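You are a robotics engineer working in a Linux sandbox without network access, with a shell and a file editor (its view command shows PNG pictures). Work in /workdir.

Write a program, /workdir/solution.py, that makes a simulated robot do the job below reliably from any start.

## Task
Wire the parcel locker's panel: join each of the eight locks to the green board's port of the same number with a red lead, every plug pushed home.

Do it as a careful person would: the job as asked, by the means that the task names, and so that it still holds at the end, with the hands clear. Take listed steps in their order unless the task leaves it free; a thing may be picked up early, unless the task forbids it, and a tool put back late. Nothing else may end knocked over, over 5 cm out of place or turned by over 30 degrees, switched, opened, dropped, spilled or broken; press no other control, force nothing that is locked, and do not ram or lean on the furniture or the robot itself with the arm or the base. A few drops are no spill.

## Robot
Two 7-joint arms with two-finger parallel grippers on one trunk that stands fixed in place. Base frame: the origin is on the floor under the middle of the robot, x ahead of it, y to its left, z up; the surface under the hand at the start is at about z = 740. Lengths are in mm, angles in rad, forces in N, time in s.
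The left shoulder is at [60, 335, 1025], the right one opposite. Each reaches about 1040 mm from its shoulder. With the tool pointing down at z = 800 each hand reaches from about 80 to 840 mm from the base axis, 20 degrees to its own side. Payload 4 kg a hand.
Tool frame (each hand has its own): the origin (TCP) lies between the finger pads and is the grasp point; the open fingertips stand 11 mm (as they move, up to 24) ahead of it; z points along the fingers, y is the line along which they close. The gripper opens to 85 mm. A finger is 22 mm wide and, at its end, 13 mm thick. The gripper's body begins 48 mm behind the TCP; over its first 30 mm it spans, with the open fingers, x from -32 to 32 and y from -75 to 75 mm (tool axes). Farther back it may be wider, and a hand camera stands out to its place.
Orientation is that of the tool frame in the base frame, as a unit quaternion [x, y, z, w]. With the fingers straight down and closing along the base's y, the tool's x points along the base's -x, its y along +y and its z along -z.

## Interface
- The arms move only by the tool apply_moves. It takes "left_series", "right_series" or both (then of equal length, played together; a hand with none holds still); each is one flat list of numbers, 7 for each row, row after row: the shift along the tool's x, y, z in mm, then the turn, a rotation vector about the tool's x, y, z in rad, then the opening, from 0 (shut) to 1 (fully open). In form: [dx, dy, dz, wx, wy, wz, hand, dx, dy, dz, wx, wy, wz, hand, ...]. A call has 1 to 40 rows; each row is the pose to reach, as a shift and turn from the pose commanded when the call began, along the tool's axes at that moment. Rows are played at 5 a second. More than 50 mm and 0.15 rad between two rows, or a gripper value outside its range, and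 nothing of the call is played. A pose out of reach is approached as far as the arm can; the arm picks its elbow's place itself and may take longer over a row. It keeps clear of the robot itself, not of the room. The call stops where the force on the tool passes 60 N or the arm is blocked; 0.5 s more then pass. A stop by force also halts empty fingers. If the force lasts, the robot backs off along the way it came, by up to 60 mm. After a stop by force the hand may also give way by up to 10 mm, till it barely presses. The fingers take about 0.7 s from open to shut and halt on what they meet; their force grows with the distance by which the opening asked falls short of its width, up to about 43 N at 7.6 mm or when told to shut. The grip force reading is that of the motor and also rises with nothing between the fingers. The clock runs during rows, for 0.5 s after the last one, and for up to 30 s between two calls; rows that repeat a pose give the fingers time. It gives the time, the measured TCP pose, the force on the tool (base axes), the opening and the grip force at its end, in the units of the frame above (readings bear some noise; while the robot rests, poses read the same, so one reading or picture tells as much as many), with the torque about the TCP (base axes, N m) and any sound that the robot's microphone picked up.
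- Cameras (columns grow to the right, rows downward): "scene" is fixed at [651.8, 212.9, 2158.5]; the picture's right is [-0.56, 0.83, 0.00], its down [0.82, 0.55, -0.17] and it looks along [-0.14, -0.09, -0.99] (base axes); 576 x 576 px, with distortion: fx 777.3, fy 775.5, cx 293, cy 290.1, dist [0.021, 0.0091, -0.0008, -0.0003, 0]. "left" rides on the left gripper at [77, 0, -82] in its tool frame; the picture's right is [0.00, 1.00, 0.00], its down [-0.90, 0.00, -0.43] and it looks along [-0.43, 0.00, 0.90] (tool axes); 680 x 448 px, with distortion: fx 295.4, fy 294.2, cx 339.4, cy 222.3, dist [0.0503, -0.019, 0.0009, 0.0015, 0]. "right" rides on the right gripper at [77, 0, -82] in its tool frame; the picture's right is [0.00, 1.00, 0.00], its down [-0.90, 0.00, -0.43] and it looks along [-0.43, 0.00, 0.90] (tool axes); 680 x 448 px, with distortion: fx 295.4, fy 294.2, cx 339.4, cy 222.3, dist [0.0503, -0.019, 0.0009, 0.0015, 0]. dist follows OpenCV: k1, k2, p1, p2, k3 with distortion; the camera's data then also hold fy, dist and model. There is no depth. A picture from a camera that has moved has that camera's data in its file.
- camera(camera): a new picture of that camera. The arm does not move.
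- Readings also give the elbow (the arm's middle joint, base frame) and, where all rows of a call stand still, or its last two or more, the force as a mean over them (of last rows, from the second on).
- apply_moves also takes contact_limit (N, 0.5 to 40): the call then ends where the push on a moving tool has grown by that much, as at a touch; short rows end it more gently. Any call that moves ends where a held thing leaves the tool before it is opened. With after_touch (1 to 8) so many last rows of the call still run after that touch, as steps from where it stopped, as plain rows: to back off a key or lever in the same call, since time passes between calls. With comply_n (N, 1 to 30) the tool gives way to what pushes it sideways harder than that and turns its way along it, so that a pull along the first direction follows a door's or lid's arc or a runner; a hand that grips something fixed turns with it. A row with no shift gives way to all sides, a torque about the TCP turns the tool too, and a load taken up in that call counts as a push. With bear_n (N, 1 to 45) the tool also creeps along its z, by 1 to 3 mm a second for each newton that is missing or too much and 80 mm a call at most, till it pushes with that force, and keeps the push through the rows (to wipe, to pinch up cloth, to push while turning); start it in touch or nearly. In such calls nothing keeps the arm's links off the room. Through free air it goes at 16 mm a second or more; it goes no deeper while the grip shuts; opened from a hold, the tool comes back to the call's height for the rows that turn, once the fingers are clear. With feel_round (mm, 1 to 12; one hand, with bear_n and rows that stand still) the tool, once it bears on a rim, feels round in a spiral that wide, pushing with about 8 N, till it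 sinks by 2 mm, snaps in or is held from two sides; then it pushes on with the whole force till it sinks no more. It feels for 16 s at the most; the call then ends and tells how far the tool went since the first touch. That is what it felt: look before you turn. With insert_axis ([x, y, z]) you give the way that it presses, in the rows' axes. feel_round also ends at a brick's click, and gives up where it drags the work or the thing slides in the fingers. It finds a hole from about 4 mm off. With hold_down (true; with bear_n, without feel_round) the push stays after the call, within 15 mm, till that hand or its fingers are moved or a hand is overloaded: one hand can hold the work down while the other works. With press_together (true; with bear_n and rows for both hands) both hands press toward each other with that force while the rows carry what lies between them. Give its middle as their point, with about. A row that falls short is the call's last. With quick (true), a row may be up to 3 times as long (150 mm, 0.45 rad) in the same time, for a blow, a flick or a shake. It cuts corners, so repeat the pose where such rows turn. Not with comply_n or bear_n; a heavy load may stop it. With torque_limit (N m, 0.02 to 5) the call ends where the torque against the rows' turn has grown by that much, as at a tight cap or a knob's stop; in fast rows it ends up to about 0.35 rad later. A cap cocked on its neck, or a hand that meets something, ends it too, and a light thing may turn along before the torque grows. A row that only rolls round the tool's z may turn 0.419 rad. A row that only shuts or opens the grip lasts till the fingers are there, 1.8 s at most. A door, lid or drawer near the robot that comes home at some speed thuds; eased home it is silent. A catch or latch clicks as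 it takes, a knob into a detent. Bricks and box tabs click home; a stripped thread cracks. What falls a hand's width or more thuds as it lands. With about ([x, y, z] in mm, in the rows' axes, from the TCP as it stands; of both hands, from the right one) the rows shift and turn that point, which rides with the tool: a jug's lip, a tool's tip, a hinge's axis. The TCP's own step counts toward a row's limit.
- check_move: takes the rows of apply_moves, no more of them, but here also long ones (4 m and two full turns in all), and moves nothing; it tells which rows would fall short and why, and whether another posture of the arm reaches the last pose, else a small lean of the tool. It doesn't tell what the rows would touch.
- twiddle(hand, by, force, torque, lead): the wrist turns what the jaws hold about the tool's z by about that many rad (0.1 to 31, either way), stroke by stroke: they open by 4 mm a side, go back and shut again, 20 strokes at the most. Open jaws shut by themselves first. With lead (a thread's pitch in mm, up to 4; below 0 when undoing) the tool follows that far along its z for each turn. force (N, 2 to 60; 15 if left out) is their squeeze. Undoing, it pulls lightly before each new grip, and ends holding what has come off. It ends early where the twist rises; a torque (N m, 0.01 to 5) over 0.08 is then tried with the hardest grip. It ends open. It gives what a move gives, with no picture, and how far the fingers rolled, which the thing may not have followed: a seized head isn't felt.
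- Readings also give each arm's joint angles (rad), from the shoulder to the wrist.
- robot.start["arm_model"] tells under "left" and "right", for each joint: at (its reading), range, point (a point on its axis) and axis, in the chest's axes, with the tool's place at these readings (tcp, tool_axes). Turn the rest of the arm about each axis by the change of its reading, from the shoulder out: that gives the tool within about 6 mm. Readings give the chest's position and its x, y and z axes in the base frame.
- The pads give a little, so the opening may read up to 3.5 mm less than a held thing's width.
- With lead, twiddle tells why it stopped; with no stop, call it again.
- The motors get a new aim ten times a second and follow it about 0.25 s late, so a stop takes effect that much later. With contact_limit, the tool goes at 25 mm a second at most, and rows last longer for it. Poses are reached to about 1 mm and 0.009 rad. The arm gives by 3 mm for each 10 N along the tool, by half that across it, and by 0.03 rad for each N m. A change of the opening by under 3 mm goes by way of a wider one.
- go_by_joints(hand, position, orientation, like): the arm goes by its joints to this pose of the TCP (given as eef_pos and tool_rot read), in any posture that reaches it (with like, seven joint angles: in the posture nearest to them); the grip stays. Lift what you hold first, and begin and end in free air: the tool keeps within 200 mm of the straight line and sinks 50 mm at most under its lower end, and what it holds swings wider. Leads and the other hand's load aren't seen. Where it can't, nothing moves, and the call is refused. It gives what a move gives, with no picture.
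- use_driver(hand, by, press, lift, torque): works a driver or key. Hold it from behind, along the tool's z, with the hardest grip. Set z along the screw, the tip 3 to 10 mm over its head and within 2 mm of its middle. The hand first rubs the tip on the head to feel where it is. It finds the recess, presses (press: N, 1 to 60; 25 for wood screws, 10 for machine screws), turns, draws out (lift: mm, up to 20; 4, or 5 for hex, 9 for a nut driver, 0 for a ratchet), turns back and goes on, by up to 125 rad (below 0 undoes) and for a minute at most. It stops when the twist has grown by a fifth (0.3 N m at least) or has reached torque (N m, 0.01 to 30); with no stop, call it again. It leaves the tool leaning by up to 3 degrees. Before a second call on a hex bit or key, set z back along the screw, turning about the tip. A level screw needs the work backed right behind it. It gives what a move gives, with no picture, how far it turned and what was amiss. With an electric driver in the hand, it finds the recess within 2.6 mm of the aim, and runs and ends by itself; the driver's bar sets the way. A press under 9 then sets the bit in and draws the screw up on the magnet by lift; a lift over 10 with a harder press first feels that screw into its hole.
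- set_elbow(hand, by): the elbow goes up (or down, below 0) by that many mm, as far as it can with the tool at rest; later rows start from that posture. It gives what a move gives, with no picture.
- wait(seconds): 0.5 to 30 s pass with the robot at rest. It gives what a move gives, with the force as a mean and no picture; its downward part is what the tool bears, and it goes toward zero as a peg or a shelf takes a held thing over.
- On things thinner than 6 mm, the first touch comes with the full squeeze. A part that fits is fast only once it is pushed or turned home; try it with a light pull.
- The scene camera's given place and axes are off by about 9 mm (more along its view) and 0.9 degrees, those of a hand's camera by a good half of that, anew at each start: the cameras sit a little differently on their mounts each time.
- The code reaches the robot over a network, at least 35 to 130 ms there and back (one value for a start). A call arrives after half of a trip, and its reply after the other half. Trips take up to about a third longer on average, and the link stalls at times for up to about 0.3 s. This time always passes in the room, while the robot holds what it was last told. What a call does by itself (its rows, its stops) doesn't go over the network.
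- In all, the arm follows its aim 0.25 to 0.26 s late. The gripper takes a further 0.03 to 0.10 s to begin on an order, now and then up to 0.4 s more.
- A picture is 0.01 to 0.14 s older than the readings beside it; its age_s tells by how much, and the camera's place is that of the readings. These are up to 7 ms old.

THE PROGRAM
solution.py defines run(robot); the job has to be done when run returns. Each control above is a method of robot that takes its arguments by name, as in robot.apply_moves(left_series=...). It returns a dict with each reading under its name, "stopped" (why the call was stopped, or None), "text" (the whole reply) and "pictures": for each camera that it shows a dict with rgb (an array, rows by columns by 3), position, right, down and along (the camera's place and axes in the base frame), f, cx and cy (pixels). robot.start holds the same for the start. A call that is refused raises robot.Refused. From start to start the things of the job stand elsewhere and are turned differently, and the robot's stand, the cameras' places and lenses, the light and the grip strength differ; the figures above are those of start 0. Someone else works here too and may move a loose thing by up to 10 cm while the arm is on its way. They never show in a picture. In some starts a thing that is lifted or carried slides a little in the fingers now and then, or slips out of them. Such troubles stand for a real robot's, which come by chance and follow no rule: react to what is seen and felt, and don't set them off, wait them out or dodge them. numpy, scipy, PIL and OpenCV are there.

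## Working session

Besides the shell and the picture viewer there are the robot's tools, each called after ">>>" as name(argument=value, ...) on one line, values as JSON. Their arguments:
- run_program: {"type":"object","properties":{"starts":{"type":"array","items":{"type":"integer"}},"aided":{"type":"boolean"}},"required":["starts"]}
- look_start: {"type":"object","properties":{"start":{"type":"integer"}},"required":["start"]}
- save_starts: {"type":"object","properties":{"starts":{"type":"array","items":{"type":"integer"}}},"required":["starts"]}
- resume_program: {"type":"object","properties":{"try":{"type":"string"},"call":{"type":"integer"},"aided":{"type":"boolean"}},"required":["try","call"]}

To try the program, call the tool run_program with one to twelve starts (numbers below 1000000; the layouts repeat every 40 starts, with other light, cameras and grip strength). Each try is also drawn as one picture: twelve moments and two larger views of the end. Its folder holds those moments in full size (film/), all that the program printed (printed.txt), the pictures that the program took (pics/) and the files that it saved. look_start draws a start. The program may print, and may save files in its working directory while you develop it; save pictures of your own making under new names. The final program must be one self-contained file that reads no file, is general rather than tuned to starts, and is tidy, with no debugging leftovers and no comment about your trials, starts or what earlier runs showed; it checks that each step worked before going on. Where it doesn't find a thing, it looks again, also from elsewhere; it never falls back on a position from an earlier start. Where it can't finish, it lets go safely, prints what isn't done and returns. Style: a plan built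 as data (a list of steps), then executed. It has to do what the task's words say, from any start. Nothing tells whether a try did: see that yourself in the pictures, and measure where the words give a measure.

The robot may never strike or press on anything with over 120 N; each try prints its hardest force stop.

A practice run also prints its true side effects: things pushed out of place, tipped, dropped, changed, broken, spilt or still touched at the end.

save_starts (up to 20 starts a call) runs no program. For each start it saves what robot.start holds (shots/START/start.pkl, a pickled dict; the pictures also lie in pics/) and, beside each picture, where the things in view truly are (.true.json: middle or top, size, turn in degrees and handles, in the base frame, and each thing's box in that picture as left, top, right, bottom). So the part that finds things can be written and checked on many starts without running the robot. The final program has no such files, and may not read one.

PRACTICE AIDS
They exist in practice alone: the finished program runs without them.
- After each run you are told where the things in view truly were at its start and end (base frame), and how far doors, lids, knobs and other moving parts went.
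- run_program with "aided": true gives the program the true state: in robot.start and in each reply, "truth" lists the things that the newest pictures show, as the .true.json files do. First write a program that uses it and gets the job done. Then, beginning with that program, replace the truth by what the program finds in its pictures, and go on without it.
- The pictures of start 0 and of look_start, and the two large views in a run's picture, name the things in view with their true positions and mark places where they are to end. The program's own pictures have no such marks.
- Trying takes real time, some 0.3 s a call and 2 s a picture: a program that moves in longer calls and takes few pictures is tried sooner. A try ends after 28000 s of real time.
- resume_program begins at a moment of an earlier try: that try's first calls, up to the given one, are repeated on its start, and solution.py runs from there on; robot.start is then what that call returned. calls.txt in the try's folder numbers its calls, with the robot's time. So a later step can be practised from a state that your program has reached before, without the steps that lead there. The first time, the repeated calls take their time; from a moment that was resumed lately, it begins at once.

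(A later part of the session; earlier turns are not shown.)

```bash
cd /workdir && cat src/g_grasp.py src/h_job.py; cat dev.py devlib.py; cat build.sh brief.sh show.py
```

```text
# ---------------------------------------------------------------- choosing a grasp

Grasp = namedtuple("Grasp", "cost hand yaw tilt shift side opening")
FINGER_HALF_WIDTH, FINGER_THICKNESS, PLUG_WIDTH = 11.0, 13.0, 13.0
GRIP_SHIFT = -5.0

# Low and high corners of what the hand must not touch: the locks, their hasps, the printer and the rack.
FURNITURE = np.array([[(0, -395, -50), (300, 395, 81)], [(12, -395, -50), (300, 395, 98)],
                      [(-198, 438, -50), (-74, 900, 79)], [(-228, -900, -50), (-52, -474, 85)]], float)


def hand_points(opening):
    """Points on the outside of the gripper, in the tool frame."""
    half, tip = opening / 2, finger_length(opening)
    rings = [(11, half + 13, tip), (12, half + 17, tip - 20), (20, half + 26, tip - 45), (20, 58, -38),
             (22, 70, -50), (32, 45, -52), (32, 72, -70), (45, 45, -85)]
    return np.vstack([box_corners([-x, 0, x], [-y, 0, y], [z]) for x, y, z in rings])


def furniture_gap(position, axes, opening):
    points = (position + hand_points(opening) @ axes.T)[:, None]
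    return np.maximum(FURNITURE[:, 0] - points, points - FURNITURE[:, 1]).max(-1).min()


def heading_of(plug):
    return float(np.arctan2(plug.axis[1], plug.axis[0]))


def grasp_pose(plug, grasp):
    """The tool's pose with the fingertips beside the plug, their lower edge level with its underside."""
    axes = tool_axes(grasp.yaw, grasp.tilt)
    tips = plug.middle + grasp.shift * plug.axis + grasp.side * axes[:, 1]
    tips[2] += FINGER_HALF_WIDTH * np.sin(grasp.tilt) - PLUG_RADIUS
    return tips - finger_length(PLUG_WIDTH) * axes[:, 2], axes


def finger_cost(plug, clutter, yaw, shift, side, opening):
    """Risk that the fingers land on something or pinch it with the plug; the last three may be arrays."""
    shift, side, half = (np.asarray(a, float)[..., None] for a in (shift, side, np.asarray(opening) / 2))
    points = np.vstack([plug_points(plug), clutter])
    own, radius = np.arange(len(points)) < len(points) - len(clutter), points[:, 3]
    offsets = points[:, :3] - plug.middle
    ahead, left = direction(yaw), direction(yaw + np.pi / 2)
    along = abs(offsets @ ahead - shift * (plug.axis @ ahead)) - FINGER_HALF_WIDTH - radius
    across = abs(offsets @ left - shift * (plug.axis @ left) - side)
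    height = offsets[:, 2]
    outer = half + FINGER_THICKNESS + 0.5 * np.clip(height - 15, 0, 30)
    gap = np.maximum(along, np.maximum(half - across, across - outer) - radius)
    weight = np.where(radius > 2.5, 7.0, np.where(height > 12, 1.5, 4.0)) * (height > -PLUG_RADIUS - radius - 1)
    landing = weight * np.clip((3.0 - gap) / 3.0, 0, 1.5) ** 2
    between = ~own * (across < half + radius) * np.clip((2.0 - along) / 3.0, 0, 1) * (height > -PLUG_RADIUS - radius - 1)
    pinching = between * np.where(height > 9, 1.5, np.where(radius > 2.5, 25.0, 10.0))
    return landing.max(-1) + pinching.max(-1)


def plan_grasp(arms, plug, clutter, socket):
    """The least risky way for one hand to take this plug and, if a socket is named, to put it in there."""
    clutter = clutter[np.linalg.norm(clutter[:, :2] - plug.middle[:2], axis=1) < 65]
    shifts, sides, openings = box_corners([-10.0, -7.5, GRIP_SHIFT, -2.5], [-6.0, -4, -2, 0, 2, 4, 6], [18.0, 21, 25, 30, 36]).T
    plain = 0.06 * (shifts - GRIP_SHIFT) ** 2 + 0.08 * abs(sides) + 0.03 * abs(openings - 25)
    options = []
    for turn in np.radians([0, -12, 12, -24, 24]):
        yaw = heading_of(plug) + turn
        costs = plain + finger_cost(plug, clutter, yaw, shifts, sides, openings) + 12 * turn ** 2
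        k = costs.argmin()
        for hand in HANDS:
            outward = wrap(SIDE[hand] * yaw - 1.9) + 1.9
            for tilt in np.radians([6, 10, 15, 20]):
                grasp = Grasp(0.0, hand, SIDE[hand] * outward, tilt, shifts[k], sides[k], openings[k])
                poses = [grasp_pose(plug, grasp)]
                if socket:
                    poses.append(grasp_pose(seated(socket), grasp._replace(yaw=0.0, side=0.0)))
                cost = costs[k] + 25 * (tilt - 0.1) ** 2 + max(0.0, (-0.55 - outward) / 0.2) ** 2 + 0.5 * max(0.0, outward - 1.2)
                for position, axes in poses:
                    cost += arms.strain(hand, position, axes) + max(0.0, (-SIDE[hand] * position[1] + 20) / 90) ** 2
                    cost += max(0.0, (5 - furniture_gap(position, axes, grasp.opening)) / 2) ** 2
                options.append(grasp._replace(cost=cost))
    return min(options)


# ---------------------------------------------------------------- the job

# Camera places (x, y, z, yaw, tilt) of the left hand; the right hand's are mirrored.
CALIBRATION_VIEWS = [(-190, 220, 200, 0, 18), (-125, 130, 200, 40, 10), (-140, 290, 200, -30, 10), (-110, 250, 215, 0, -3)]
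# Camera places (x, left y, right y, z, tilt) of both hands.
SURVEY_VIEWS = [(-300, 330, -110, 300, -3), (-300, 110, -330, 300, -3), (-172, 110, -330, 230, 0), (-172, 330, -110, 230, 0)]
CARRY_Z = 62.0
HOVER = 70.0


class Trouble(Exception):
    """A step did not work; the message says what was noticed."""


class Job:
    def __init__(self, robot):
        self.arms = Arms(robot)
        self.scene = None
        self.filled = set()
        self.holding = None

    # -- looking

    def find_bench(self):
        arms = self.arms
        panel, score = find_panel([View(arms.robot.start["pictures"][hand]) for hand in HANDS])
        shots = []
        for k, (x, y, z, yaw, tilt) in enumerate(CALIBRATION_VIEWS):
            arms.frame = panel
            places = {hand: arms.eye(hand, x, SIDE[hand] * y, z, SIDE[hand] * yaw, tilt) for hand in HANDS}
            if k == 0:
                for hand in HANDS:
                    if arms.twisted(hand):
                        arms.unwind(hand, arms.eye(hand, -250, SIDE[hand] * 260, 380))
            arms.move({hand: [place] for hand, place in places.items()})
            arms.frame = Frame()
            shots += [(hand, arms.look(hand)) for hand in HANDS]
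        found = calibrate(shots, panel)
        if found is None:
            raise Trouble("the panel was not found")
        arms.frame, arms.mount = found

    def survey(self):
        arms, views = self.arms, []
        for x, left, right, z, tilt in SURVEY_VIEWS:
            arms.move({"left": [arms.eye("left", x, left, z, 0, tilt)], "right": [arms.eye("right", x, right, z, 0, tilt)]})
            views += [add_shades(arms.look(hand)) for hand in HANDS]
        self.scene = Scene(views, self.filled, self.scene)
        self.filled = set(self.scene.filled)

    # -- handling plugs

    def take(self, index, grasp):
        """Grips a plug and returns its tip in the tool frame."""
        arms, hand, plug = self.arms, grasp.hand, self.scene.ends[index].plug
        other = HANDS[hand == "left"]
        position, axes = grasp_pose(plug, grasp)
        above = position * [1, 1, 0] + Z * (position[2] + HOVER)
        path = [((arms.aim(hand)[0] + above) / 2 * [1, 1, 0] + Z * 150, tool_axes(grasp.yaw / 2, grasp.tilt / 2), grasp.opening),
                (above, axes, None)]
        if arms.move({hand: path, other: [arms.eye(other, -260, SIDE[other] * 370, 290)]}):
            raise Trouble("the plug is out of reach")
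        close = add_shades(arms.look(hand))
        seen = fit_plug([close], plug, hold=(0, 0, 200, 0, 200))
        if plug_score([close], seen) < 0.4 or np.linalg.norm(seen.middle - plug.middle) > 5:
            raise Trouble("the plug has moved")
        plug = fit_plug(showing(self.scene.views, plug.middle) + [close, close], plug)
        position, axes = grasp_pose(plug, grasp)
        position = position + (arms.aim(hand)[0] - arms.pose(hand)[0]) * [0.5, 0.5, 0]
        arms.move({hand: [(position + 22 * Z, axes, None)]}, step=25)
        lying = plug.middle[2] < 8.5
        arms.move({hand: [(position - (5 if lying else 0) * Z, axes, None)]}, step=4, contact_limit=5)
        self.holding = hand
        arms.move({hand: [(None, None, 0.0)] * 3})
        position, axes = arms.pose(hand)
        if abs(arms.opening(hand) - PLUG_WIDTH) > 1.5:
            raise Trouble("the fingers did not get the plug alone")
        ahead = unit(np.cross(axes[:, 1], Z))
        pitch = 0.0 if lying else np.arcsin(plug.axis[2]) + 0.02
        middle = plug.middle + Z * (PLUG_RADIUS - plug.middle[2]) * lying
        along = np.cos(pitch) * ahead + np.sin(pitch) * Z
        return Plug((middle - position) @ axes * [1, 0, 1], along @ axes)

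    def let_go(self, opening=22.0):
        arms, hand = self.arms, self.holding
        position = arms.aim(hand)[0]
        arms.move({hand: [(None, None, opening)] * 3 + [(position * [1, 1, 0] + 125 * Z, None, None)]}, step=30)
        self.holding = None

    def insert(self, held, socket):
        arms, hand = self.arms, self.holding
        axes = tool_axes(0.0, -np.arcsin(held.axis[2]) * -1.0)
        tip = held.middle + TIP * held.axis

        def at(x, z=SOCKET_Z):
            return np.array([x, SOCKET_Y[socket], z]) - axes @ tip

        start = arms.aim(hand)[0]
        high = at(-25, CARRY_Z)
        raised = np.array([min(start[0], high[0] - 10), start[1], high[2]])
        arms.heard = ""
        if arms.move({hand: [(start + 12 * Z, None, None), (raised, None, None)]}, step=20):
            raise Trouble("the plug could not be lifted")
        arms.look(hand)
        if arms.move({hand: [(high, axes, None), (at(-12), None, None), (at(-4), None, None)]}, step=25):
            raise Trouble("the plug did not get to the socket")
        position, turned = arms.pose(hand)
        error = position + turned @ tip - (at(-4) + axes @ tip)
        arms.move({hand: [(at(-3) - error * [0, 1, 1], None, None)]})
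        arms.look(hand)
        arms.move({hand: [(at(26) - error * [0, 1, 1], None, None)]}, step=2, contact_limit=18)
        position, turned = arms.pose(hand)
        if "snap" not in arms.heard:
            arms.look(hand)
            arms.move({hand: [(at(-20), axes, None)]}, step=10)
            raise Trouble("the plug did not snap home")
        arms.move({hand: [(position - 0.5 * X, axes, None)]})
        self.let_go()

    def put_down(self):
        arms, hand = self.arms, self.holding
        position, axes = arms.aim(hand)
        if position[2] > 45:
            arms.move({hand: [(np.array([-110.0, position[1], position[2]]), None, None)]}, step=25)
            arms.move({hand: [(np.array([-110.0, position[1], 22.0]), None, None)]}, step=5, contact_limit=5)
        self.let_go(26.0)

    # -- deciding

    def moves(self, number):
        """[(cost, end, socket, grasp)] of the plug moves that bring this lock's wiring on."""
        scene, arms = self.scene, self.arms
        sockets = [("lock", number), ("port", number)]
        out = []
        for socket, other in (sockets, sockets[::-1]):
            if scene.at(socket) is not None:
                continue
            if scene.at(other) is not None:
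                index = scene.partner(scene.at(other))
                if index is not None and scene.ends[index].socket is None:
                    grasp = plan_grasp(arms, scene.ends[index].plug, scene.clutter(index), socket)
                    out.append((grasp.cost - 12, index, socket, grasp))
                continue
            free = [lead for lead in scene.leads if all(scene.ends[i].socket is None for i in lead.ends)]
            free.sort(key=lambda lead: -sum(scene.ends[i].plug.middle[1] for i in lead.ends))
            open_locks = [n for n in LOCK_Y if scene.at(("lock", n)) is None and scene.at(("port", n)) is None]
            for rank, lead in enumerate(free):
                if abs(rank - open_locks.index(number)) > 1:
                    continue
                for index, later in (lead.ends, lead.ends[::-1]):
                    first, second = scene.ends[index].plug, scene.ends[later].plug
                    grasp = plan_grasp(arms, first, scene.clutter(index), socket)
                    apart = SOCKET_Y[socket] - second.middle[1]
                    cost = (grasp.cost + 0.4 * plan_grasp(arms, second, scene.clutter(later), other).cost
                            + 5 * abs(rank - open_locks.index(number)) + max(0.0, (170 - abs(apart)) / 40) ** 2
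                            + 4 * (apart * (first.middle[1] - second.middle[1]) < 0)
                            + abs(first.middle[1] + second.middle[1]) / 120)
                    out.append((cost, index, socket, grasp))
        return out

    def wire(self, *numbers):
        for _ in range(6 * len(numbers)):
            moves = [move for n in numbers for move in self.moves(n)]
            if not moves:
                break
            _, index, socket, grasp = min(moves)
            self.act(index, socket, grasp)
            self.survey()

    def act(self, index, socket, grasp):
        try:
            self.insert(self.take(index, grasp), socket)
            self.filled.add(socket)
            self.scene.ends[index] = End(seated(socket), socket)
        except Trouble as trouble:
            self.note(trouble)
            if self.holding:
                self.put_down()

    def note(self, trouble):
        pass

    def park(self):
        self.arms.move({hand: [self.arms.eye(hand, -280, SIDE[hand] * 280, 340)] for hand in HANDS})


PLAN = [("find_bench",), ("survey",), ("wire", 4, 5), ("wire", 3, 6), ("wire", 2, 7), ("wire", 1, 8), ("park",)]


def run(robot):
    job = Job(robot)
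    for name, *arguments in PLAN:
        getattr(job, name)(*arguments)
    missing = [n for n in LOCK_Y if not job.scene.wired(n)]
    print(f"Not wired: locks {missing}." if missing else "All eight locks are wired.")


import pickle, time, os, traceback
np.set_printoptions(precision=1, suppress=True, linewidth=250)
_f=open('dev.txt','a'); _n=[0]; _calls=[0]
def D(*a): print(*a,file=_f,flush=True)
def _dump(x):
    with open('log.pkl','ab') as f: pickle.dump(x,f)
_listen=Arms.listen
def _li(self,reply):
    _calls[0]+=1; self._last=reply; return _listen(self,reply)
Arms.listen=_li
_move=Arms.move
def _m(self,paths,*aa,**k):
    r=_move(self,paths,*aa,**k)
    if len(paths)==1 or r:
      for h in paths:
        p,a=self.pose(h); q,b=self.aim(h)
        D(f"  c{_calls[0]} t={self.reply['time']} {h[0]}",p,'e',(p-q),'r',(1000*Rotation.from_matrix(a@b.T).as_rotvec()).round().astype(int),'F',self.force(h),'o',self.opening(h),self.reply[h+'_grasp_force'],(r or '')[:60],*(['q',np.round(self.reply[h+'_joint angles'],1)] if r and 'contact' not in r and 'touch' not in r else []))
    extra=[l for l in self.reply['text'].split('\n') if not l.startswith(('left_','right_','chest','time','left joints','right joints','stopped in row'))]
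    if extra: D('   >>',extra)
    return r
Arms.move=_m
_unw=Arms.unwind
def _u(self,h,w):
    q=self.reply[h+'_joint angles']; r=_unw(self,h,w); D('unwind',h,r,np.round(q,1),np.round(self.reply[h+'_joint angles'],1),self.reply['time']); return r
Arms.unwind=_u
_look=Arms.look
def _l(self,h,*a,**k):
    v=_look(self,h,*a,**k); p=dict(self._last['pictures'][h]); p['rgb']=cv2.imencode('.png',np.asarray(p['rgb']),[cv2.IMWRITE_PNG_COMPRESSION,1])[1]
    _dump(dict(kind='pic',n=_n[0],call=_calls[0],hand=h,picture=p,mount=self.mount[h],frame=self.frame.values,reply={k:x for k,x in self.reply.items() if k!='pictures'}))
    v.n=_n[0]; _n[0]+=1
    if self.grip[h]<80: D('  pic',v.n,h)
    return v
Arms.look=_l
_si=Scene.__init__; _ns=[0]
def _s(self,views,filled,earlier,*a,**k):
    t=time.time(); _si(self,views,filled,earlier,*a,**k)
    nm=lambda i:(self.ends[i].socket[0][0].upper()+str(self.ends[i].socket[1])) if self.ends[i].socket else '%d(%.0f,%.0f,%.0f|%.0f)'%(i,*self.ends[i].plug.middle,np.degrees(heading_of(self.ends[i].plug)))
    D(f'SCENE {_ns[0]} c{_calls[0]} pics {views[0].n}..{views[-1].n} ends {len(self.ends)} dt {time.time()-t:.0f}','FILLDIFF %s'%(set(filled)^self.filled) if set(filled)!=self.filled else '',' ; '.join(f'{nm(l.ends[0])}-{nm(l.ends[1])} {l.cost:.0f}/{l.margin:.0f}' for l in self.leads))
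    _dump(dict(kind='scene',k=_ns[0],pics=[v.n for v in views],filled=set(filled),ends=[(tuple(e.plug),e.socket) for e in self.ends],leads=[tuple(l) for l in self.leads],regret=self.regret,courses=self.courses)); _ns[0]+=1
Scene.__init__=_s
_take=Job.take
def _t(self,index,g,*a,**k):
    p=self.scene.ends[index].plug
    D(f'TAKE c{_calls[0]} {index}',p.middle,'hd %.0f pitch %.0f'%(np.degrees(heading_of(p)),np.degrees(np.arcsin(p.axis[2]))),'cost %.1f %s yaw %.0f tilt %.0f shift %.1f side %.0f open %.0f'%(g.cost,g.hand,np.degrees(g.yaw),np.degrees(g.tilt),g.shift,g.side,g.opening))
    return _take(self,index,g,*a,**k)
Job.take=_t
_ins=Job.insert
def _i(self,held,socket,*a,**k):
    D('INSERT',socket,held.middle,(held.axis*100)); _dump(dict(kind='held',held=tuple(held),socket=socket,next=_n[0])); return _ins(self,held,socket,*a,**k)
Job.insert=_i
_ti=Trouble.__init__
def _tr(self,*a): D('TROUBLE',f'c{_calls[0]}',*a); _ti(self,*a)
Trouble.__init__=_tr
_run=run
def run(robot):
    t=time.time()
    try: _run(robot)
    except BaseException: D(traceback.format_exc()); raise
    D('END real',round(time.time()-t))
import pickle,time,glob,sys,json,os
for f in sorted(glob.glob('/workdir/src/*.py')): exec(compile(open(f).read(),f,'exec'))
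np.set_printoptions(precision=2,suppress=True,linewidth=200)
def save(name,im,gain=1.0,z=1):
    im=np.clip(np.asarray(im,float)*gain,0,255).astype(np.uint8)
    if z!=1: im=cv2.resize(im,None,fx=z,fy=z,interpolation=cv2.INTER_CUBIC if z>1 else cv2.INTER_AREA)
    cv2.imwrite('/workdir/v/'+name+'.png',im[:,:,::-1] if im.ndim==3 else im)
def grid(ims,n):
    ims=list(ims); ims+= [np.zeros_like(ims[0])]*(-len(ims)%n)
    return np.vstack([np.hstack(ims[i:i+n]) for i in range(0,len(ims),n)])
def load(run):
    d=glob.glob(f'/workdir/runs/{run}')[0]
    L=[]; f=open(d+'/log.pkl','rb')
    try:
        while True:
            x=pickle.load(f); L+= x if isinstance(x,list) else [x]
    except EOFError: pass
    return L,d
def mkview(x,F,m):
    h=x['hand']; r=x['reply']
    v=View(x['picture'],m[h],F)
    v.tool=F.local(r[h+'_eef_pos'],Rotation.from_quat(r[h+'_tool_rot']).as_matrix()); v.hand=h
    v.hide_fingers(*v.tool,r[h+'_opening']); return v
def views(run):
    L,d=load(run); pv,m=pickle.load(open(d+'/cal2.pkl','rb')); F=Frame(*pv)
    return [mkview(x,F,m) for x in L],F,L
def top(V,z=4,res=0.8,X_=(-400,10),Y_=(-500,500)):
    xs=np.arange(X_[1],X_[0],-res); ys=np.arange(Y_[1],Y_[0],-res)
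    acc=np.zeros((len(xs),len(ys),3)); best=np.zeros((len(xs),len(ys)))
    for v in V:
        im=v.level(v.rgb,xs,ys,z); w=v.level(v.clear,xs,ys,z)
        d2=(xs[:,None]-v.position[0])**2+(ys[None]-v.position[1])**2+v.position[2]**2
        w=(w>0.99)/d2; m=w>best; acc[m]=im[m]*140/np.median(v.rgb[...,1][v.clear>0]); best=np.maximum(best,w)
    px=lambda p:np.stack([(Y_[1]-np.asarray(p)[...,1])/res,(X_[1]-np.asarray(p)[...,0])/res],-1)
    return np.ascontiguousarray(np.clip(acc,0,255).astype(np.uint8)),px
def ip(p): return tuple(int(round(a)) for a in p)
def truth(start,F):
    out=[]
    for f in glob.glob(f'/workdir/shots/{start}/pics/*.true.json'):
        for t in json.load(open(f))['things']:
            if t['name']=='barrel plug':
                c=F.local(t['centre'],np.eye(3))[0]
                if all(np.linalg.norm(c-o[0])>1 for o in out): out.append((c,t['yaw']+90,t['tilt']))
    return out
COL=[(255,255,0),(0,255,255),(0,0,255),(255,0,255),(255,255,255),(0,255,0),(0,0,0),(255,140,0)]
class Run:
    def __init__(self,run):
        L,self.dir=load(run); self.L=L
        self.pics={x['n']:x for x in L if x['kind']=='pic'}; self.scenes=[x for x in L if x['kind']=='scene']
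    def view(self,n,shades=True):
        x=self.pics[n]; p=dict(x['picture']); p['rgb']=cv2.imdecode(p['rgb'],cv2.IMREAD_COLOR)
        v=mkview(dict(x,picture=p),Frame(*x['frame']),{x['hand']:x['mount']}); v.n=n; v.opening=x['reply'][x['hand']+'_opening']
        return add_shades(v) if shades else v
    def views(self,k): return [self.view(n) for n in self.scenes[k]['pics']]
    def rgb(self,n):
        im=cv2.imdecode(self.pics[n]['picture']['rgb'],cv2.IMREAD_COLOR).astype(float); return np.clip(im*150/np.percentile(im[:250,:,1],60),0,255)
    def draw(self,k,X_=(-300,10),Y_=(-460,460),res=0.8,S=None,z=4):
        s=self.scenes[k]; im,px=top(self.views(k),z,res,X_,Y_)
        ends=s['ends'] if S is None else [(e.plug,e.socket) for e in S.ends]; leads=s['leads'] if S is None else S.leads
        for j,l in enumerate(leads):
            if l[1] is not None: cv2.polylines(im,[(px(l[1])*8).astype(np.int32)],False,COL[j%8],1,cv2.LINE_AA,3)
        for i,(p,so) in enumerate(ends):
            cv2.arrowedLine(im,ip(px(p[0]+TAIL*p[1])),ip(px(p[0]+TIP*p[1])),(255,255,0) if so is None else (255,255,255),1)
            if so is None: cv2.putText(im,str(i),ip(px(p[0])+[8,0]),0,0.4,(255,255,255),1)
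        return im
cd /workdir; cat src/*.py dev.py $1 > solution.py; python3 -m py_compile solution.py && echo built
grep -v "^  c\|^  pic\|heard: snap'\]" /workdir/runs/$1/dev.txt | awk '/^SCENE/{s=$1" "$2" "$3" n="$7; if($0~/FILLDIFF/){match($0,/FILLDIFF [^}]*}/); s=s" "substr($0,RSTART,RLENGTH)}; n=split($0,a," ; "); for(i=1;i<=n;i++){m=split(a[i],b," "); split(b[m],c,"/"); if(c[1]>35||c[2]<12||b[m-1]~/^[PL][0-9]-[0-9]/) s=s" "b[m-1]" "b[m]}; print s; next} /^INSERT/{next} {print}' | cut -c1-${2:-200}
import sys
exec(open('/workdir/devlib.py').read())
R=Run(sys.argv[1]); ks=[int(k) for k in sys.argv[2].split(',')]
Y_=tuple(float(a) for a in sys.argv[3].split(',')) if len(sys.argv)>3 else (-460,460)
res=float(sys.argv[4]) if len(sys.argv)>4 else 1.0
ims=[]
for k in ks:
    im=R.draw(k,(-320,10),Y_,res); cv2.putText(im,str(k),(5,im.shape[0]-8),0,0.7,(255,255,0),2); ims.append(im)
save('a',grid(ims,max(1,int(1900//ims[0].shape[1]))))
```

```bash
cd /workdir; ls runs; ls shots | head -50; sh brief.sh 008_start1 220; echo; sh brief.sh 008_start22 220
```

```text
003_start0
004_start0
004_start1
005_start0
006_start0
007_start22
007_start5
007_start6
007_start8
008_start1
008_start22
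0
1
10
11
12
13
14
15
16
17
18
19
2
20
21
22
23
24
25
26
27
28
29
3
4
5
6
7
8
9
SCENE 0 c24 n=16 5(-187,55,7|5)-15(-187,101,6|-180) 60/47
TAKE c24 10 [-69.  -40.7   7.1] hd -19 pitch -1 cost 0.1 right yaw -19 tilt 10 shift -5.0 side 0 open 25
SCENE 1 c49 n=16 8(-187,55,7|5)-15(-187,101,6|180) 60/52 L5-10(-48,5,7|29) 11/60
TAKE c49 10 [-48.1   4.6   6.8] hd 29 pitch -3 cost 0.2 right yaw 29 tilt 10 shift -5.0 side 0 open 25
SCENE 2 c74 n=16 8(-187,55,7|5)-15(-186,101,6|180) 60/49
TAKE c74 8 [-186.7   55.5    6.5] hd 5 pitch 0 cost 0.1 left yaw 5 tilt 10 shift -5.0 side 0 open 25
SCENE 3 c99 n=16 P4-3(-178,136,7|43) 11/60
TAKE c99 3 [-177.5  136.2    6.8] hd 43 pitch 0 cost 1.1 left yaw 55 tilt 6 shift -7.5 side -2 open 25
SCENE 4 c124 n=16
TAKE c124 15 [-109.7  148.4    7.6] hd -3 pitch 0 cost 1.6 left yaw -3 tilt 10 shift -5.0 side 0 open 25
TROUBLE c137 the plug did not snap home
   >> ['heard: pop']
SCENE 5 c152 n=16 FILLDIFF {('lock', 4)} P4-15(-117,229,7|65) 21/60
TAKE c152 9 [ -46.8 -141.5    6.7] hd 21 pitch -1 cost 3.1 right yaw 21 tilt 10 shift -2.5 side 2 open 21
SCENE 6 c177 n=16 L6-14(-45,-88,7|14) 12/12 P4-15(-117,229,8|64) 20/60
TAKE c177 14 [-45.3 -88.4   7. ] hd 14 pitch -2 cost 0.1 right yaw 14 tilt 10 shift -5.0 side 0 open 25
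SCENE 7 c202 n=16 P4-15(-117,229,7|64) 19/60
TAKE c202 11 [-65.7 147.2   7. ] hd -2 pitch -2 cost 0.1 left yaw -2 tilt 10 shift -5.0 side 0 open 25
SCENE 8 c227 n=16 P4-15(-117,228,7|67) 21/18 P3-14(-95,252,7|24) 13/18
TAKE c227 14 [-95.5 252.    6.7] hd 24 pitch -1 cost 25.4 left yaw 24 tilt 10 shift -5.0 side -2 open 30
SCENE 9 c252 n=16 P4-15(-44,201,6|46) 21/60
TAKE c252 13 [ -96.8 -225.3    7. ] hd 16 pitch -2 cost 2.3 right yaw 28 tilt 6 shift -7.5 side -2 open 21
SCENE 10 c277 n=16 FILLDIFF {('lock', 6)} P7-13(-59,-285,7|-14) 14/17 P6-15(-16,-236,39|-7) 28/50 P4-14(-44,202,6|46) 20/39
TAKE c277 13 [ -58.6 -285.3    7. ] hd -14 pitch -2 cost 0.1 right yaw -14 tilt 10 shift -5.0 side 0 open 25
SCENE 11 c302 n=16 P6-15(-16,-236,40|-7) 26/51 P4-14(-44,202,6|46) 21/38
TAKE c302 9 [-64.3 327.    6.6] hd -12 pitch -2 cost 0.1 left yaw -12 tilt 10 shift -5.0 side 0 open 25
SCENE 12 c327 n=16 P6-15(-16,-236,39|-6) 28/51 P4-14(-44,201,6|46) 21/60 P2-9(-57,359,6|50) 11/60
TAKE c327 9 [-57.2 358.5   6.4] hd 50 pitch -3 cost 0.7 left yaw 50 tilt 15 shift -5.0 side 0 open 25
SCENE 13 c352 n=16 P6-15(-16,-236,39|-6) 28/51 P4-14(-44,202,6|46) 21/60
TAKE c352 11 [-172.3 -352.7    6.3] hd -17 pitch -1 cost 0.1 right yaw -17 tilt 10 shift -5.0 side 0 open 25
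SCENE 14 c377 n=16 L8-12(-131,-234,8|12) 11/60 P6-15(-16,-236,39|-6) 30/48 P4-14(-44,202,7|46) 20/60
TAKE c377 12 [-131.2 -233.8    7.7] hd 12 pitch -2 cost 12.1 right yaw 0 tilt 6 shift -7.5 side -6 open 36
TROUBLE c382 the fingers did not get the plug alone
SCENE 15 c395 n=16 L8-12(-135,-220,7|57) 10/60 P6-15(-16,-236,39|-6) 27/53 P4-14(-44,201,6|46) 19/58
TAKE c395 12 [-134.5 -220.1    6.7] hd 57 pitch 0 cost 3.5 right yaw 45 tilt 10 shift -2.5 side 2 open 25
SCENE 16 c420 n=16 P6-15(-16,-236,40|-8) 26/20 P4-13(-44,202,7|46) 22/60
TAKE c420 14 [-152.4  235.7    7.7] hd 7 pitch -0 cost 18.9 left yaw 31 tilt 6 shift -7.5 side 6 open 18
TROUBLE c425 the fingers did not get the plug alone
SCENE 17 c438 n=16 P6-15(-16,-236,39|-6) 28/21 P4-14(-44,201,7|46) 19/60
TAKE c438 13 [-154.9  249.7    7.4] hd 13 pitch -0 cost 9.3 left yaw 13 tilt 10 shift -5.0 side 0 open 21
SCENE 18 c463 n=16 L1-13(-117,215,7|-46) 9/60 P6-15(-16,-236,39|-7) 26/52 P4-14(-44,201,6|46) 20/60
TAKE c463 13 [-116.6  215.1    6.8] hd -46 pitch -1 cost 11.4 left yaw -34 tilt 10 shift -5.0 side 0 open 18
TROUBLE c468 the fingers did not get the plug alone
SCENE 19 c481 n=16 L1-13(-110,221,7|-53) 11/60 P6-15(-17,-236,40|-8) 29/16 P4-14(-42,200,6|44) 19/60
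TAKE c481 13 [-110.3  221.2    7. ] hd -53 pitch -1 cost 9.6 left yaw 283 tilt 6 shift -10.0 side 2 open 30
SCENE 20 c506 n=16 FILLDIFF {('lock', 3)} P6-14(-17,-236,39|-7) 30/48 P4-13(-41,200,6|44) 19/11 P3-15(-20,240,39|22) 30/11
END real 2182

unwind right True [ 2.4 -0.4  1.6  1.4  0.4  1.7  2.4] [-0.5  0.6 -0.8  1.3  0.4  1.4  2.9] 12.9
SCENE 0 c25 n=16 10(-130,-31,7|15)-13(-110,-83,7|15) 13/7 6(-110,-159,7|-13)-12(-100,-134,7|-11) 10/7
TAKE c25 7 [-72.1  71.8   6.8] hd 9 pitch -2 cost 0.1 left yaw 9 tilt 10 shift -5.0 side 0 open 25
SCENE 1 c50 n=16 11(-130,-31,7|15)-13(-110,-83,7|15) 10/8 8(-110,-158,7|-13)-10(-100,-134,7|-11) 10/8 L4-9(-57,25,6|-31) 10/60
TAKE c50 9 [-57.1  24.6   6.3] hd -31 pitch -2 cost 0.6 right yaw -31 tilt 10 shift -5.0 side 0 open 25
SCENE 2 c75 n=16 10(-130,-31,7|15)-13(-110,-83,7|15) 10/11 7(-110,-159,7|-13)-11(-100,-134,7|-11) 9/11
TAKE c75 13 [-109.5  -82.6    6.7] hd 15 pitch -2 cost 0.1 right yaw 15 tilt 10 shift -5.0 side 0 open 25
SCENE 3 c100 n=16 L5-11(-124,-21,7|25) 12/60
TAKE c100 11 [-123.6  -21.     6.9] hd 25 pitch -1 cost 0.1 right yaw 25 tilt 10 shift -5.0 side 0 open 25
SCENE 4 c125 n=16
TAKE c125 9 [-70.9 123.6   6.3] hd -34 pitch -2 cost 0.9 left yaw -34 tilt 15 shift -5.0 side 0 open 25
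SCENE 5 c150 n=16 P4-L4 13/9 P3-14(-43,164,7|-26) 14/9
TAKE c150 14 [-43.2 164.1   6.7] hd -26 pitch -1 cost 2.5 left yaw -26 tilt 6 shift -7.5 side 4 open 36
TROUBLE c163 the plug did not snap home
   >> ['heard: pop']
SCENE 6 c178 n=16 FILLDIFF {('lock', 4)} P4-15(-203,255,6|99) 20/15 P3-4(-101,235,7|37) 14/15
TAKE c178 4 [-100.9  234.8    6.6] hd 37 pitch -2 cost 0.1 left yaw 37 tilt 10 shift -5.0 side 0 open 25
SCENE 7 c203 n=16 P4-15(-203,255,7|98) 19/11 P3-L3 14/11
TAKE c203 9 [ -82.  -217.3    6.9] hd -19 pitch -1 cost 0.1 right yaw -19 tilt 10 shift -5.0 side 0 open 25
SCENE 8 c228 n=16 P6-7(-88,-261,7|-49) 13/22 P4-15(-203,255,7|98) 20/11 P3-L3 15/11
TAKE c228 7 [ -88.2 -260.6    7. ] hd -49 pitch -2 cost 0.1 right yaw -49 tilt 10 shift -5.0 side 0 open 25
SCENE 9 c253 n=16 P4-15(-203,255,6|98) 18/10 P3-L3 14/10
TAKE c253 9 [-167.8  188.8    6.9] hd 3 pitch 0 cost 0.1 left yaw 3 tilt 10 shift -5.0 side 0 open 25
SCENE 10 c278 n=16 L2-11(-155,124,7|-55) 11/60 P4-15(-81,329,7|74) 42/48
TAKE c278 11 [-155.2  123.9    6.9] hd -55 pitch -1 cost 14.3 right yaw -55 tilt 10 shift -2.5 side 0 open 18
TROUBLE c291 the plug did not snap home
SCENE 11 c306 n=16 L2-15(-104,77,14|-26) 13/53 P4-14(-83,319,9|71) 60/16
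TAKE c306 15 [-104.3   76.7   13.6] hd -26 pitch 6 cost 3.5 left yaw -26 tilt 15 shift -7.5 side 2 open 21
SCENE 12 c331 n=16 P4-15(-76,316,6|68) 33/44
TAKE c331 11 [-120.1 -357.9    6.8] hd 29 pitch -1 cost 0.1 right yaw 29 tilt 10 shift -5.0 side 0 open 25
SCENE 13 c356 n=16 P7-11(-105,-338,6|-61) 11/19 P4-15(-76,316,6|67) 34/60
TAKE c356 11 [-104.7 -337.7    6.3] hd -61 pitch -3 cost 0.1 right yaw -61 tilt 10 shift -5.0 side 0 open 25
SCENE 14 c381 n=16 P4-15(-76,316,6|68) 34/36
TAKE c381 12 [-54.5 357.    6.5] hd 14 pitch -4 cost 0.7 left yaw 26 tilt 10 shift -5.0 side 0 open 25
SCENE 15 c406 n=16 P4-15(-75,314,6|53) 36/50 P1-13(-80,359,6|58) 14/26
TAKE c406 13 [-79.9 359.1   6. ] hd 58 pitch -4 cost 0.3 left yaw 58 tilt 10 shift -5.0 side 0 open 21
SCENE 16 c431 n=16 P4-15(-75,314,6|53) 36/47
TAKE c431 14 [ -95.1 -155.8    6.4] hd -42 pitch -0 cost 17.4 right yaw -42 tilt 10 shift -5.0 side 0 open 25
TROUBLE c436 the fingers did not get the plug alone
SCENE 17 c449 n=16 P4-15(-75,314,6|53) 35/43
TAKE c449 14 [ -94.3 -156.4    6.5] hd -43 pitch -1 cost 16.8 right yaw -43 tilt 6 shift -7.5 side 6 open 18
TROUBLE c454 the fingers did not get the plug alone
SCENE 18 c467 n=16 P4-15(-75,314,6|53) 36/42
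TAKE c467 13 [ -90.7 -152.4    7. ] hd -42 pitch -0 cost 16.3 right yaw -42 tilt 6 shift -7.5 side 0 open 18
TROUBLE c472 the fingers did not get the plug alone
SCENE 19 c485 n=16 P4-15(-75,314,6|52) 36/49
TAKE c485 13 [ -89.7 -150.9    6.7] hd -42 pitch 0 cost 17.6 right yaw -54 tilt 6 shift -7.5 side -2 open 18
TROUBLE c490 the fingers did not get the plug alone
SCENE 20 c503 n=16 P4-15(-75,314,5|53) 37/43
TAKE c503 13 [ -89.6 -151.1    6.2] hd -40 pitch -1 cost 16.9 right yaw -52 tilt 6 shift -7.5 side 0 open 18
TROUBLE c508 the fingers did not get the plug alone
SCENE 21 c521 n=16 P4-15(-75,314,6|53) 39/42
TAKE c521 13 [ -89.6 -151.7    6.6] hd -40 pitch -1 cost 17.1 right yaw -52 tilt 6 shift -7.5 side 0 open 18
TROUBLE c526 the fingers did not get the plug alone
SCENE 22 c539 n=16 P4-15(-75,314,6|53) 37/48
TAKE c539 13 [ -89.7 -151.6    6.3] hd -40 pitch -1 cost 16.7 right yaw -40 tilt 6 shift -7.5 side -2 open 18
TROUBLE c544 the fingers did not get the plug alone
SCENE 23 c557 n=16 P4-15(-75,314,6|53) 39/41
TAKE c557 13 [ -89.9 -150.9    6.6] hd -40 pitch -1 cost 16.9 right yaw -52 tilt 6 shift -7.5 side 0 open 18
TROUBLE c562 the fingers did not get the plug alone
SCENE 24 c575 n=16 P4-15(-75,314,6|53) 35/54
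TAKE c575 13 [ -89.9 -151.9    6.5] hd -40 pitch -1 cost 16.5 right yaw -40 tilt 6 shift -7.5 side -2 open 18
TROUBLE c580 the fingers did not get the plug alone
SCENE 25 c593 n=16 P4-15(-74,315,5|52) 39/39
TAKE c593 13 [ -89.6 -151.9    6.5] hd -39 pitch -2 cost 17.3 right yaw -51 tilt 6 shift -7.5 side 0 open 18
TROUBLE c598 the fingers did not get the plug alone
SCENE 26 c611 n=16 P4-15(-75,315,6|53) 38/48
END real 2493
```

```bash
cd /workdir && python3 show.py 008_start22 0,2,4,6,8,10,12,14 && ls runs/008_start22 runs/008_start22/film
```

```text
runs/008_start22:
calls.txt
dev.txt
film
film.png
log.pkl
pics
printed.txt
solution.py

runs/008_start22/film:
00_0s.png
01_34s.png
02_83s.png
03_133s.png
04_192s.png
05_272s.png
06_376s.png
07_474s.png
08_588s.png
09_790s.png
10_978s.png
11_1198s.png
```

View /workdir/v/a.png

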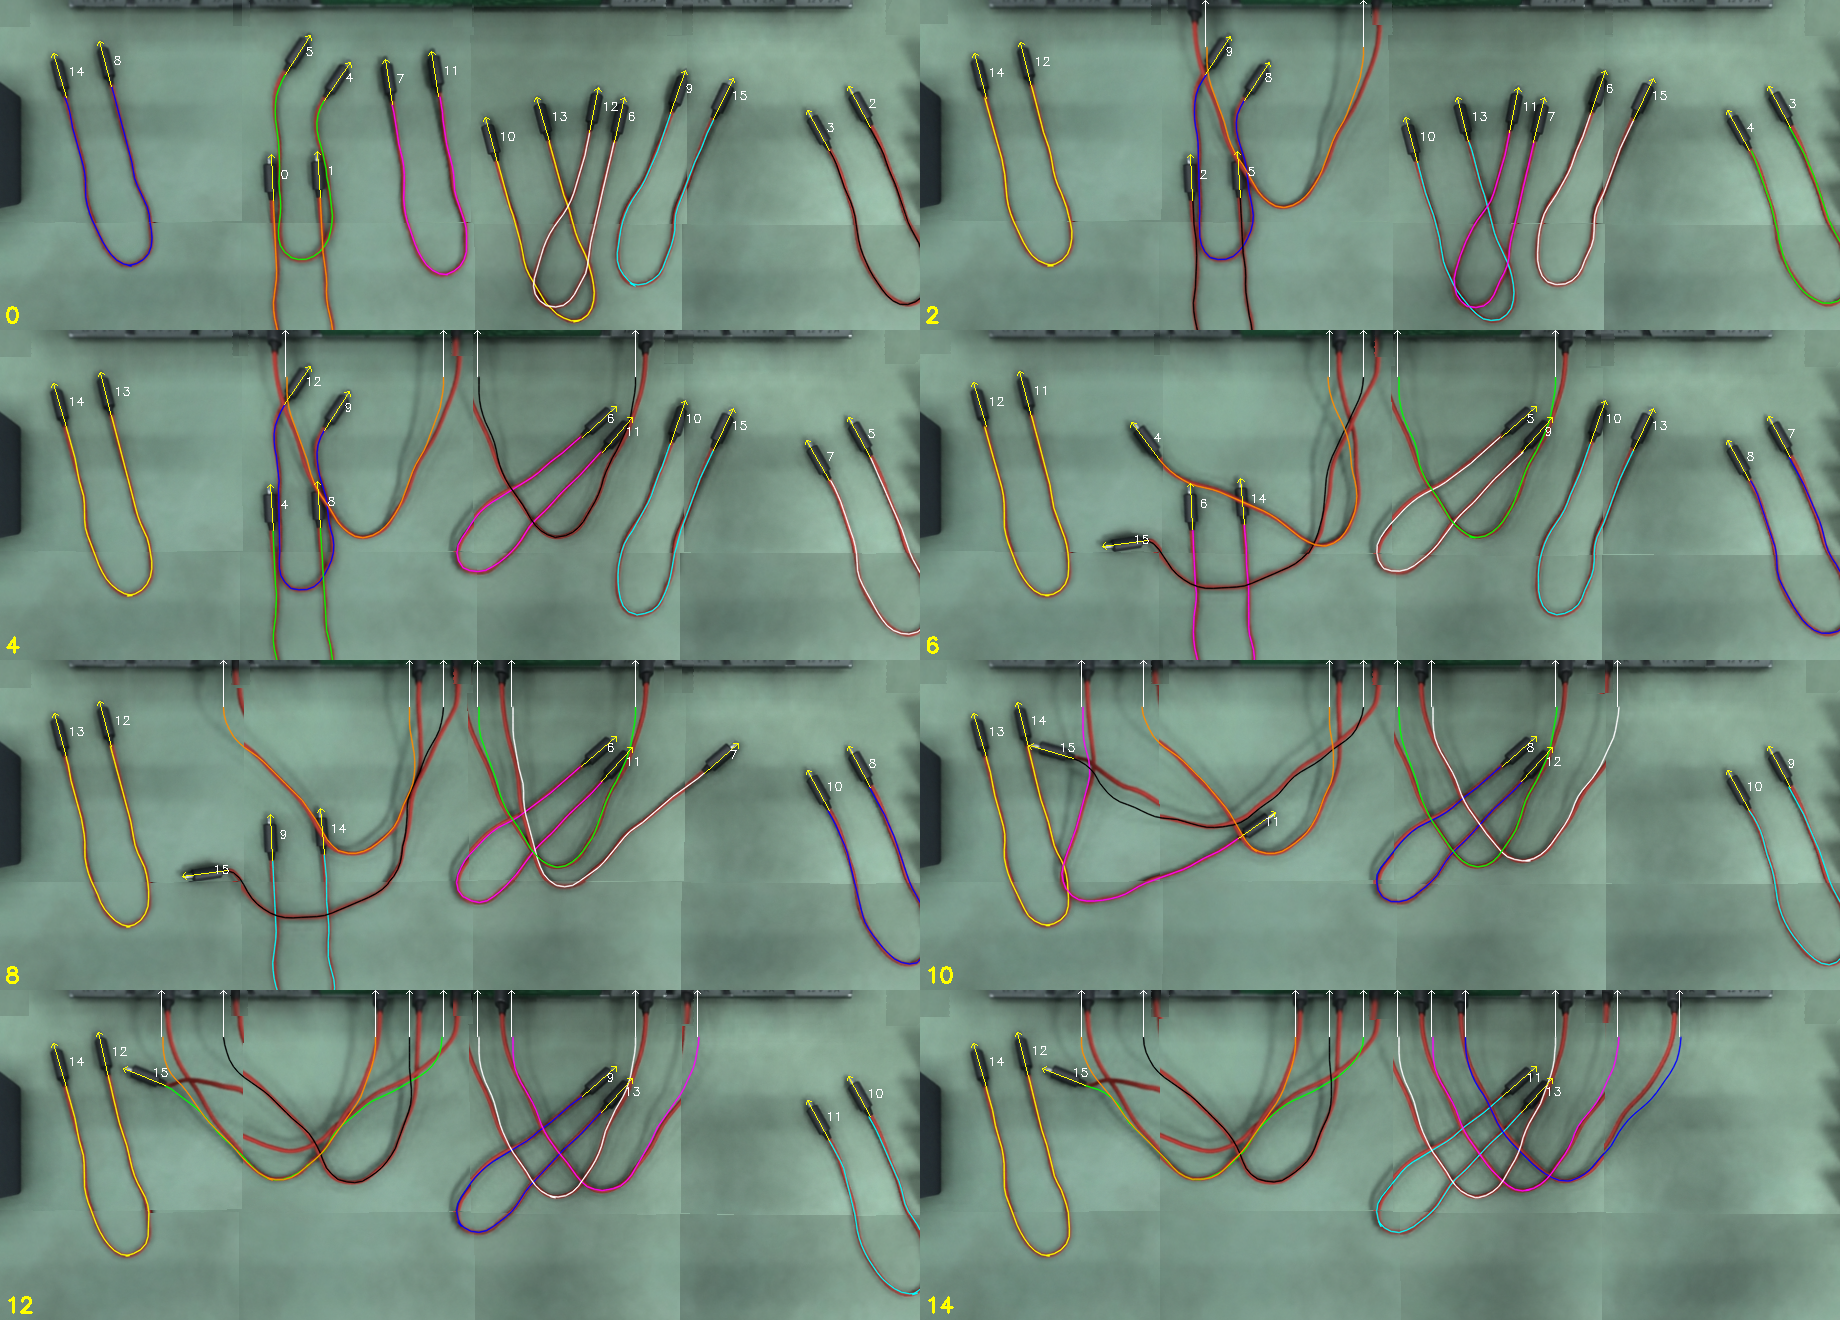

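View /workdir/runs/008_start22/film.png

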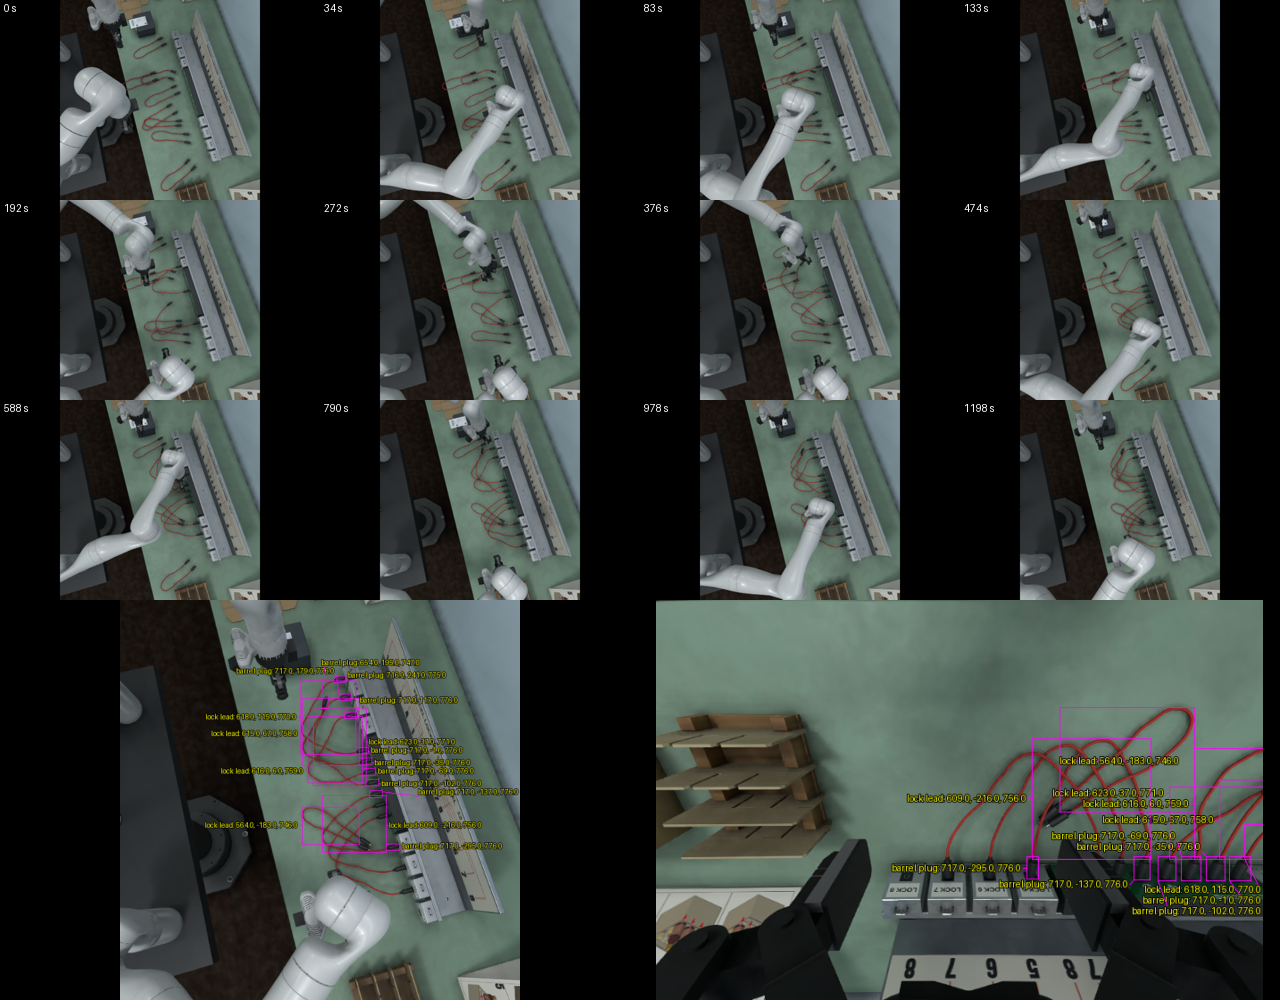

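```bash
cd /workdir && for d in runs/007_* runs/008_*; do echo $d; stat -c '%w %y %n' $d/solution.py $d/log.pkl $d/film.png | cut -c12-19,47-56,72-; ls -l --time-style=full-iso $d/pics | sed -n '2p;$p' | cut -c30-; done; tail -5 runs/008_start1/calls.txt; cat runs/008_start1/printed.txt | head -20
```

```text
runs/007_start22
08:53:46 08:53:46. runs/007_start22/solution.py
08:54:08 08:54:53. runs/007_start22/log.pkl
08:55:03 00:00:00. runs/007_start22/film.png
69 1970-01-01 00:00:00.000000000 +0000 000_left.json
74 1970-01-01 00:00:00.000000000 +0000 025_right.png
runs/007_start5
08:53:46 08:53:46. runs/007_start5/solution.py
08:54:10 08:54:55. runs/007_start5/log.pkl
08:55:04 00:00:00. runs/007_start5/film.png
72 1970-01-01 00:00:00.000000000 +0000 000_left.json
87 1970-01-01 00:00:00.000000000 +0000 025_right.png
runs/007_start6
08:53:50 08:53:50. runs/007_start6/solution.py
08:54:13 08:54:58. runs/007_start6/log.pkl
08:55:07 00:00:00. runs/007_start6/film.png
71 1970-01-01 00:00:00.000000000 +0000 000_left.json
66 1970-01-01 00:00:00.000000000 +0000 025_right.png
runs/007_start8
08:53:49 08:53:49. runs/007_start8/solution.py
08:54:12 08:54:58. runs/007_start8/log.pkl
08:55:07 00:00:00. runs/007_start8/film.png
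68 1970-01-01 00:00:00.000000000 +0000 000_left.json
73 1970-01-01 00:00:00.000000000 +0000 025_right.png
runs/008_start1
09:16:50 09:16:50. runs/008_start1/solution.py
09:17:07 09:53:05. runs/008_start1/log.pkl
09:53:58 00:00:00. runs/008_start1/film.png
71 1970-01-01 00:00:00.000000000 +0000 000_left.json
42 1970-01-01 00:00:00.000000000 +0000 546_right.png
runs/008_start22
09:16:51 09:16:51. runs/008_start22/solution.py
09:17:16 09:58:13. runs/008_start22/log.pkl
09:59:18 00:00:00. runs/008_start22/film.png
69 1970-01-01 00:00:00.000000000 +0000 000_left.json
31 1970-01-01 00:00:00.000000000 +0000 654_right.png
503 1032.3 s camera
504 1034.8 s apply_moves
505 1034.9 s camera
506 1035.2 s camera
507 1049.1 s apply_moves
Not wired: locks [3, 4, 6].
```

```bash
cd /workdir && sed -n '/^TAKE c74 8/,/^SCENE 3/p' runs/008_start1/dev.txt | cut -c1-200; sed -n 74,100p runs/008_start1/calls.txt | cut -c1-120
```

```text
TAKE c74 8 [-186.7   55.5    6.5] hd 5 pitch 0 cost 0.1 left yaw 5 tilt 10 shift -5.0 side 0 open 25
  pic 38 left
  c77 t=172.2 l [-194.6   53.6   49.7] e [ 2.  -0.8  1.2] r [ 3  2 -5] F [ 0.7 -0.4  0.5] o 24.7 0.0 
  c78 t=174.5 l [-194.8   53.4   25.6] e [0. 0. 0.] r [0 0 0] F [-0.4  0.3  0.7] o 24.7 0.0 stopped in row 7 (left hand): the force on the tool changed  q [ 0.3  0.9 -0.6  1.6  0.9  0.8  1.8]
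  c79 t=176.1 l [-194.8   53.3   26. ] e [ 0.  -0.1  0.4] r [-2  0  0] F [-0.2 -0.8  0.6] o 12.6 43.1 
INSERT ('port', 4) [-5.   0.  21.2] [-98.5   0.   17.2]
  c80 t=177.7 l [-194.9   53.7   82.2] e [-0.1  0.3  0.2] r [0 0 0] F [-0.5  1.1  0.2] o 12.6 43.2 
  pic 39 left
  c82 t=180.4 l [-37.   18.1  56.5] e [-0.9  1.1  0.5] r [-5 -4  9] F [ 0.4 -0.1 -0.7] o 12.6 43.5 
  c83 t=181.3 l [-35.9  16.3  54.9] e [-0.8  0.5 -0.5] r [-5 -2  7] F [ 0.5 -0.8  0.5] o 12.6 43.0 
  pic 40 left
  c85 t=184.8 l [-21.9  16.1  55.7] e [0. 0. 0.] r [0 0 0] F [ 0.6 -0.4 -0.2] o 12.6 43.1 stopped in row 13 (left hand): the force on the tool changed q [ 0.3  1.2 -0.7  0.7  0.8  1.2  2.4]
   >> ['heard: snap']
  c86 t=185.7 l [-22.1  16.3  55.4] e [ 0.3  0.2 -0.3] r [ 1 -4 -4] F [-1.2 -0.9 -0.4] o 12.6 43.1 
  c87 t=187.7 l [-23.3  17.4 125.3] e [-0.9  1.3  0.3] r [ 1 -2 -4] F [-0.3 -0.7 -0.3] o 22.4 0.0 
SCENE 3 c99 pics 41..48 ends 16 dt 21  13(-97,-225,7|16)-15(-84,-271,7|16) 11/60 ; 11(-113,102,7|-3)-14(-110,148,7|-4) 11/60 ; 9(-47,-141,7|20)-12(-64,-97,7|21) 12/60 ; 8(-168,273,7|22)-10(-150,230,7|
74 142.8 s camera
75 169.9 s apply_moves
76 170.0 s camera
77 172.2 s apply_moves
78 174.5 s apply_moves
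79 176.1 s apply_moves
80 177.7 s apply_moves
81 177.9 s camera
82 180.4 s apply_moves
83 181.3 s apply_moves
84 181.4 s camera
85 184.8 s apply_moves
86 185.7 s apply_moves
87 187.7 s apply_moves
88 190.4 s apply_moves
89 190.6 s camera
90 190.8 s camera
91 192.6 s apply_moves
92 192.8 s camera
93 193.0 s camera
94 195.5 s apply_moves
95 195.6 s camera
96 195.8 s camera
97 198.3 s apply_moves
98 198.5 s camera
99 198.7 s camera
100 223.2 s apply_moves
```

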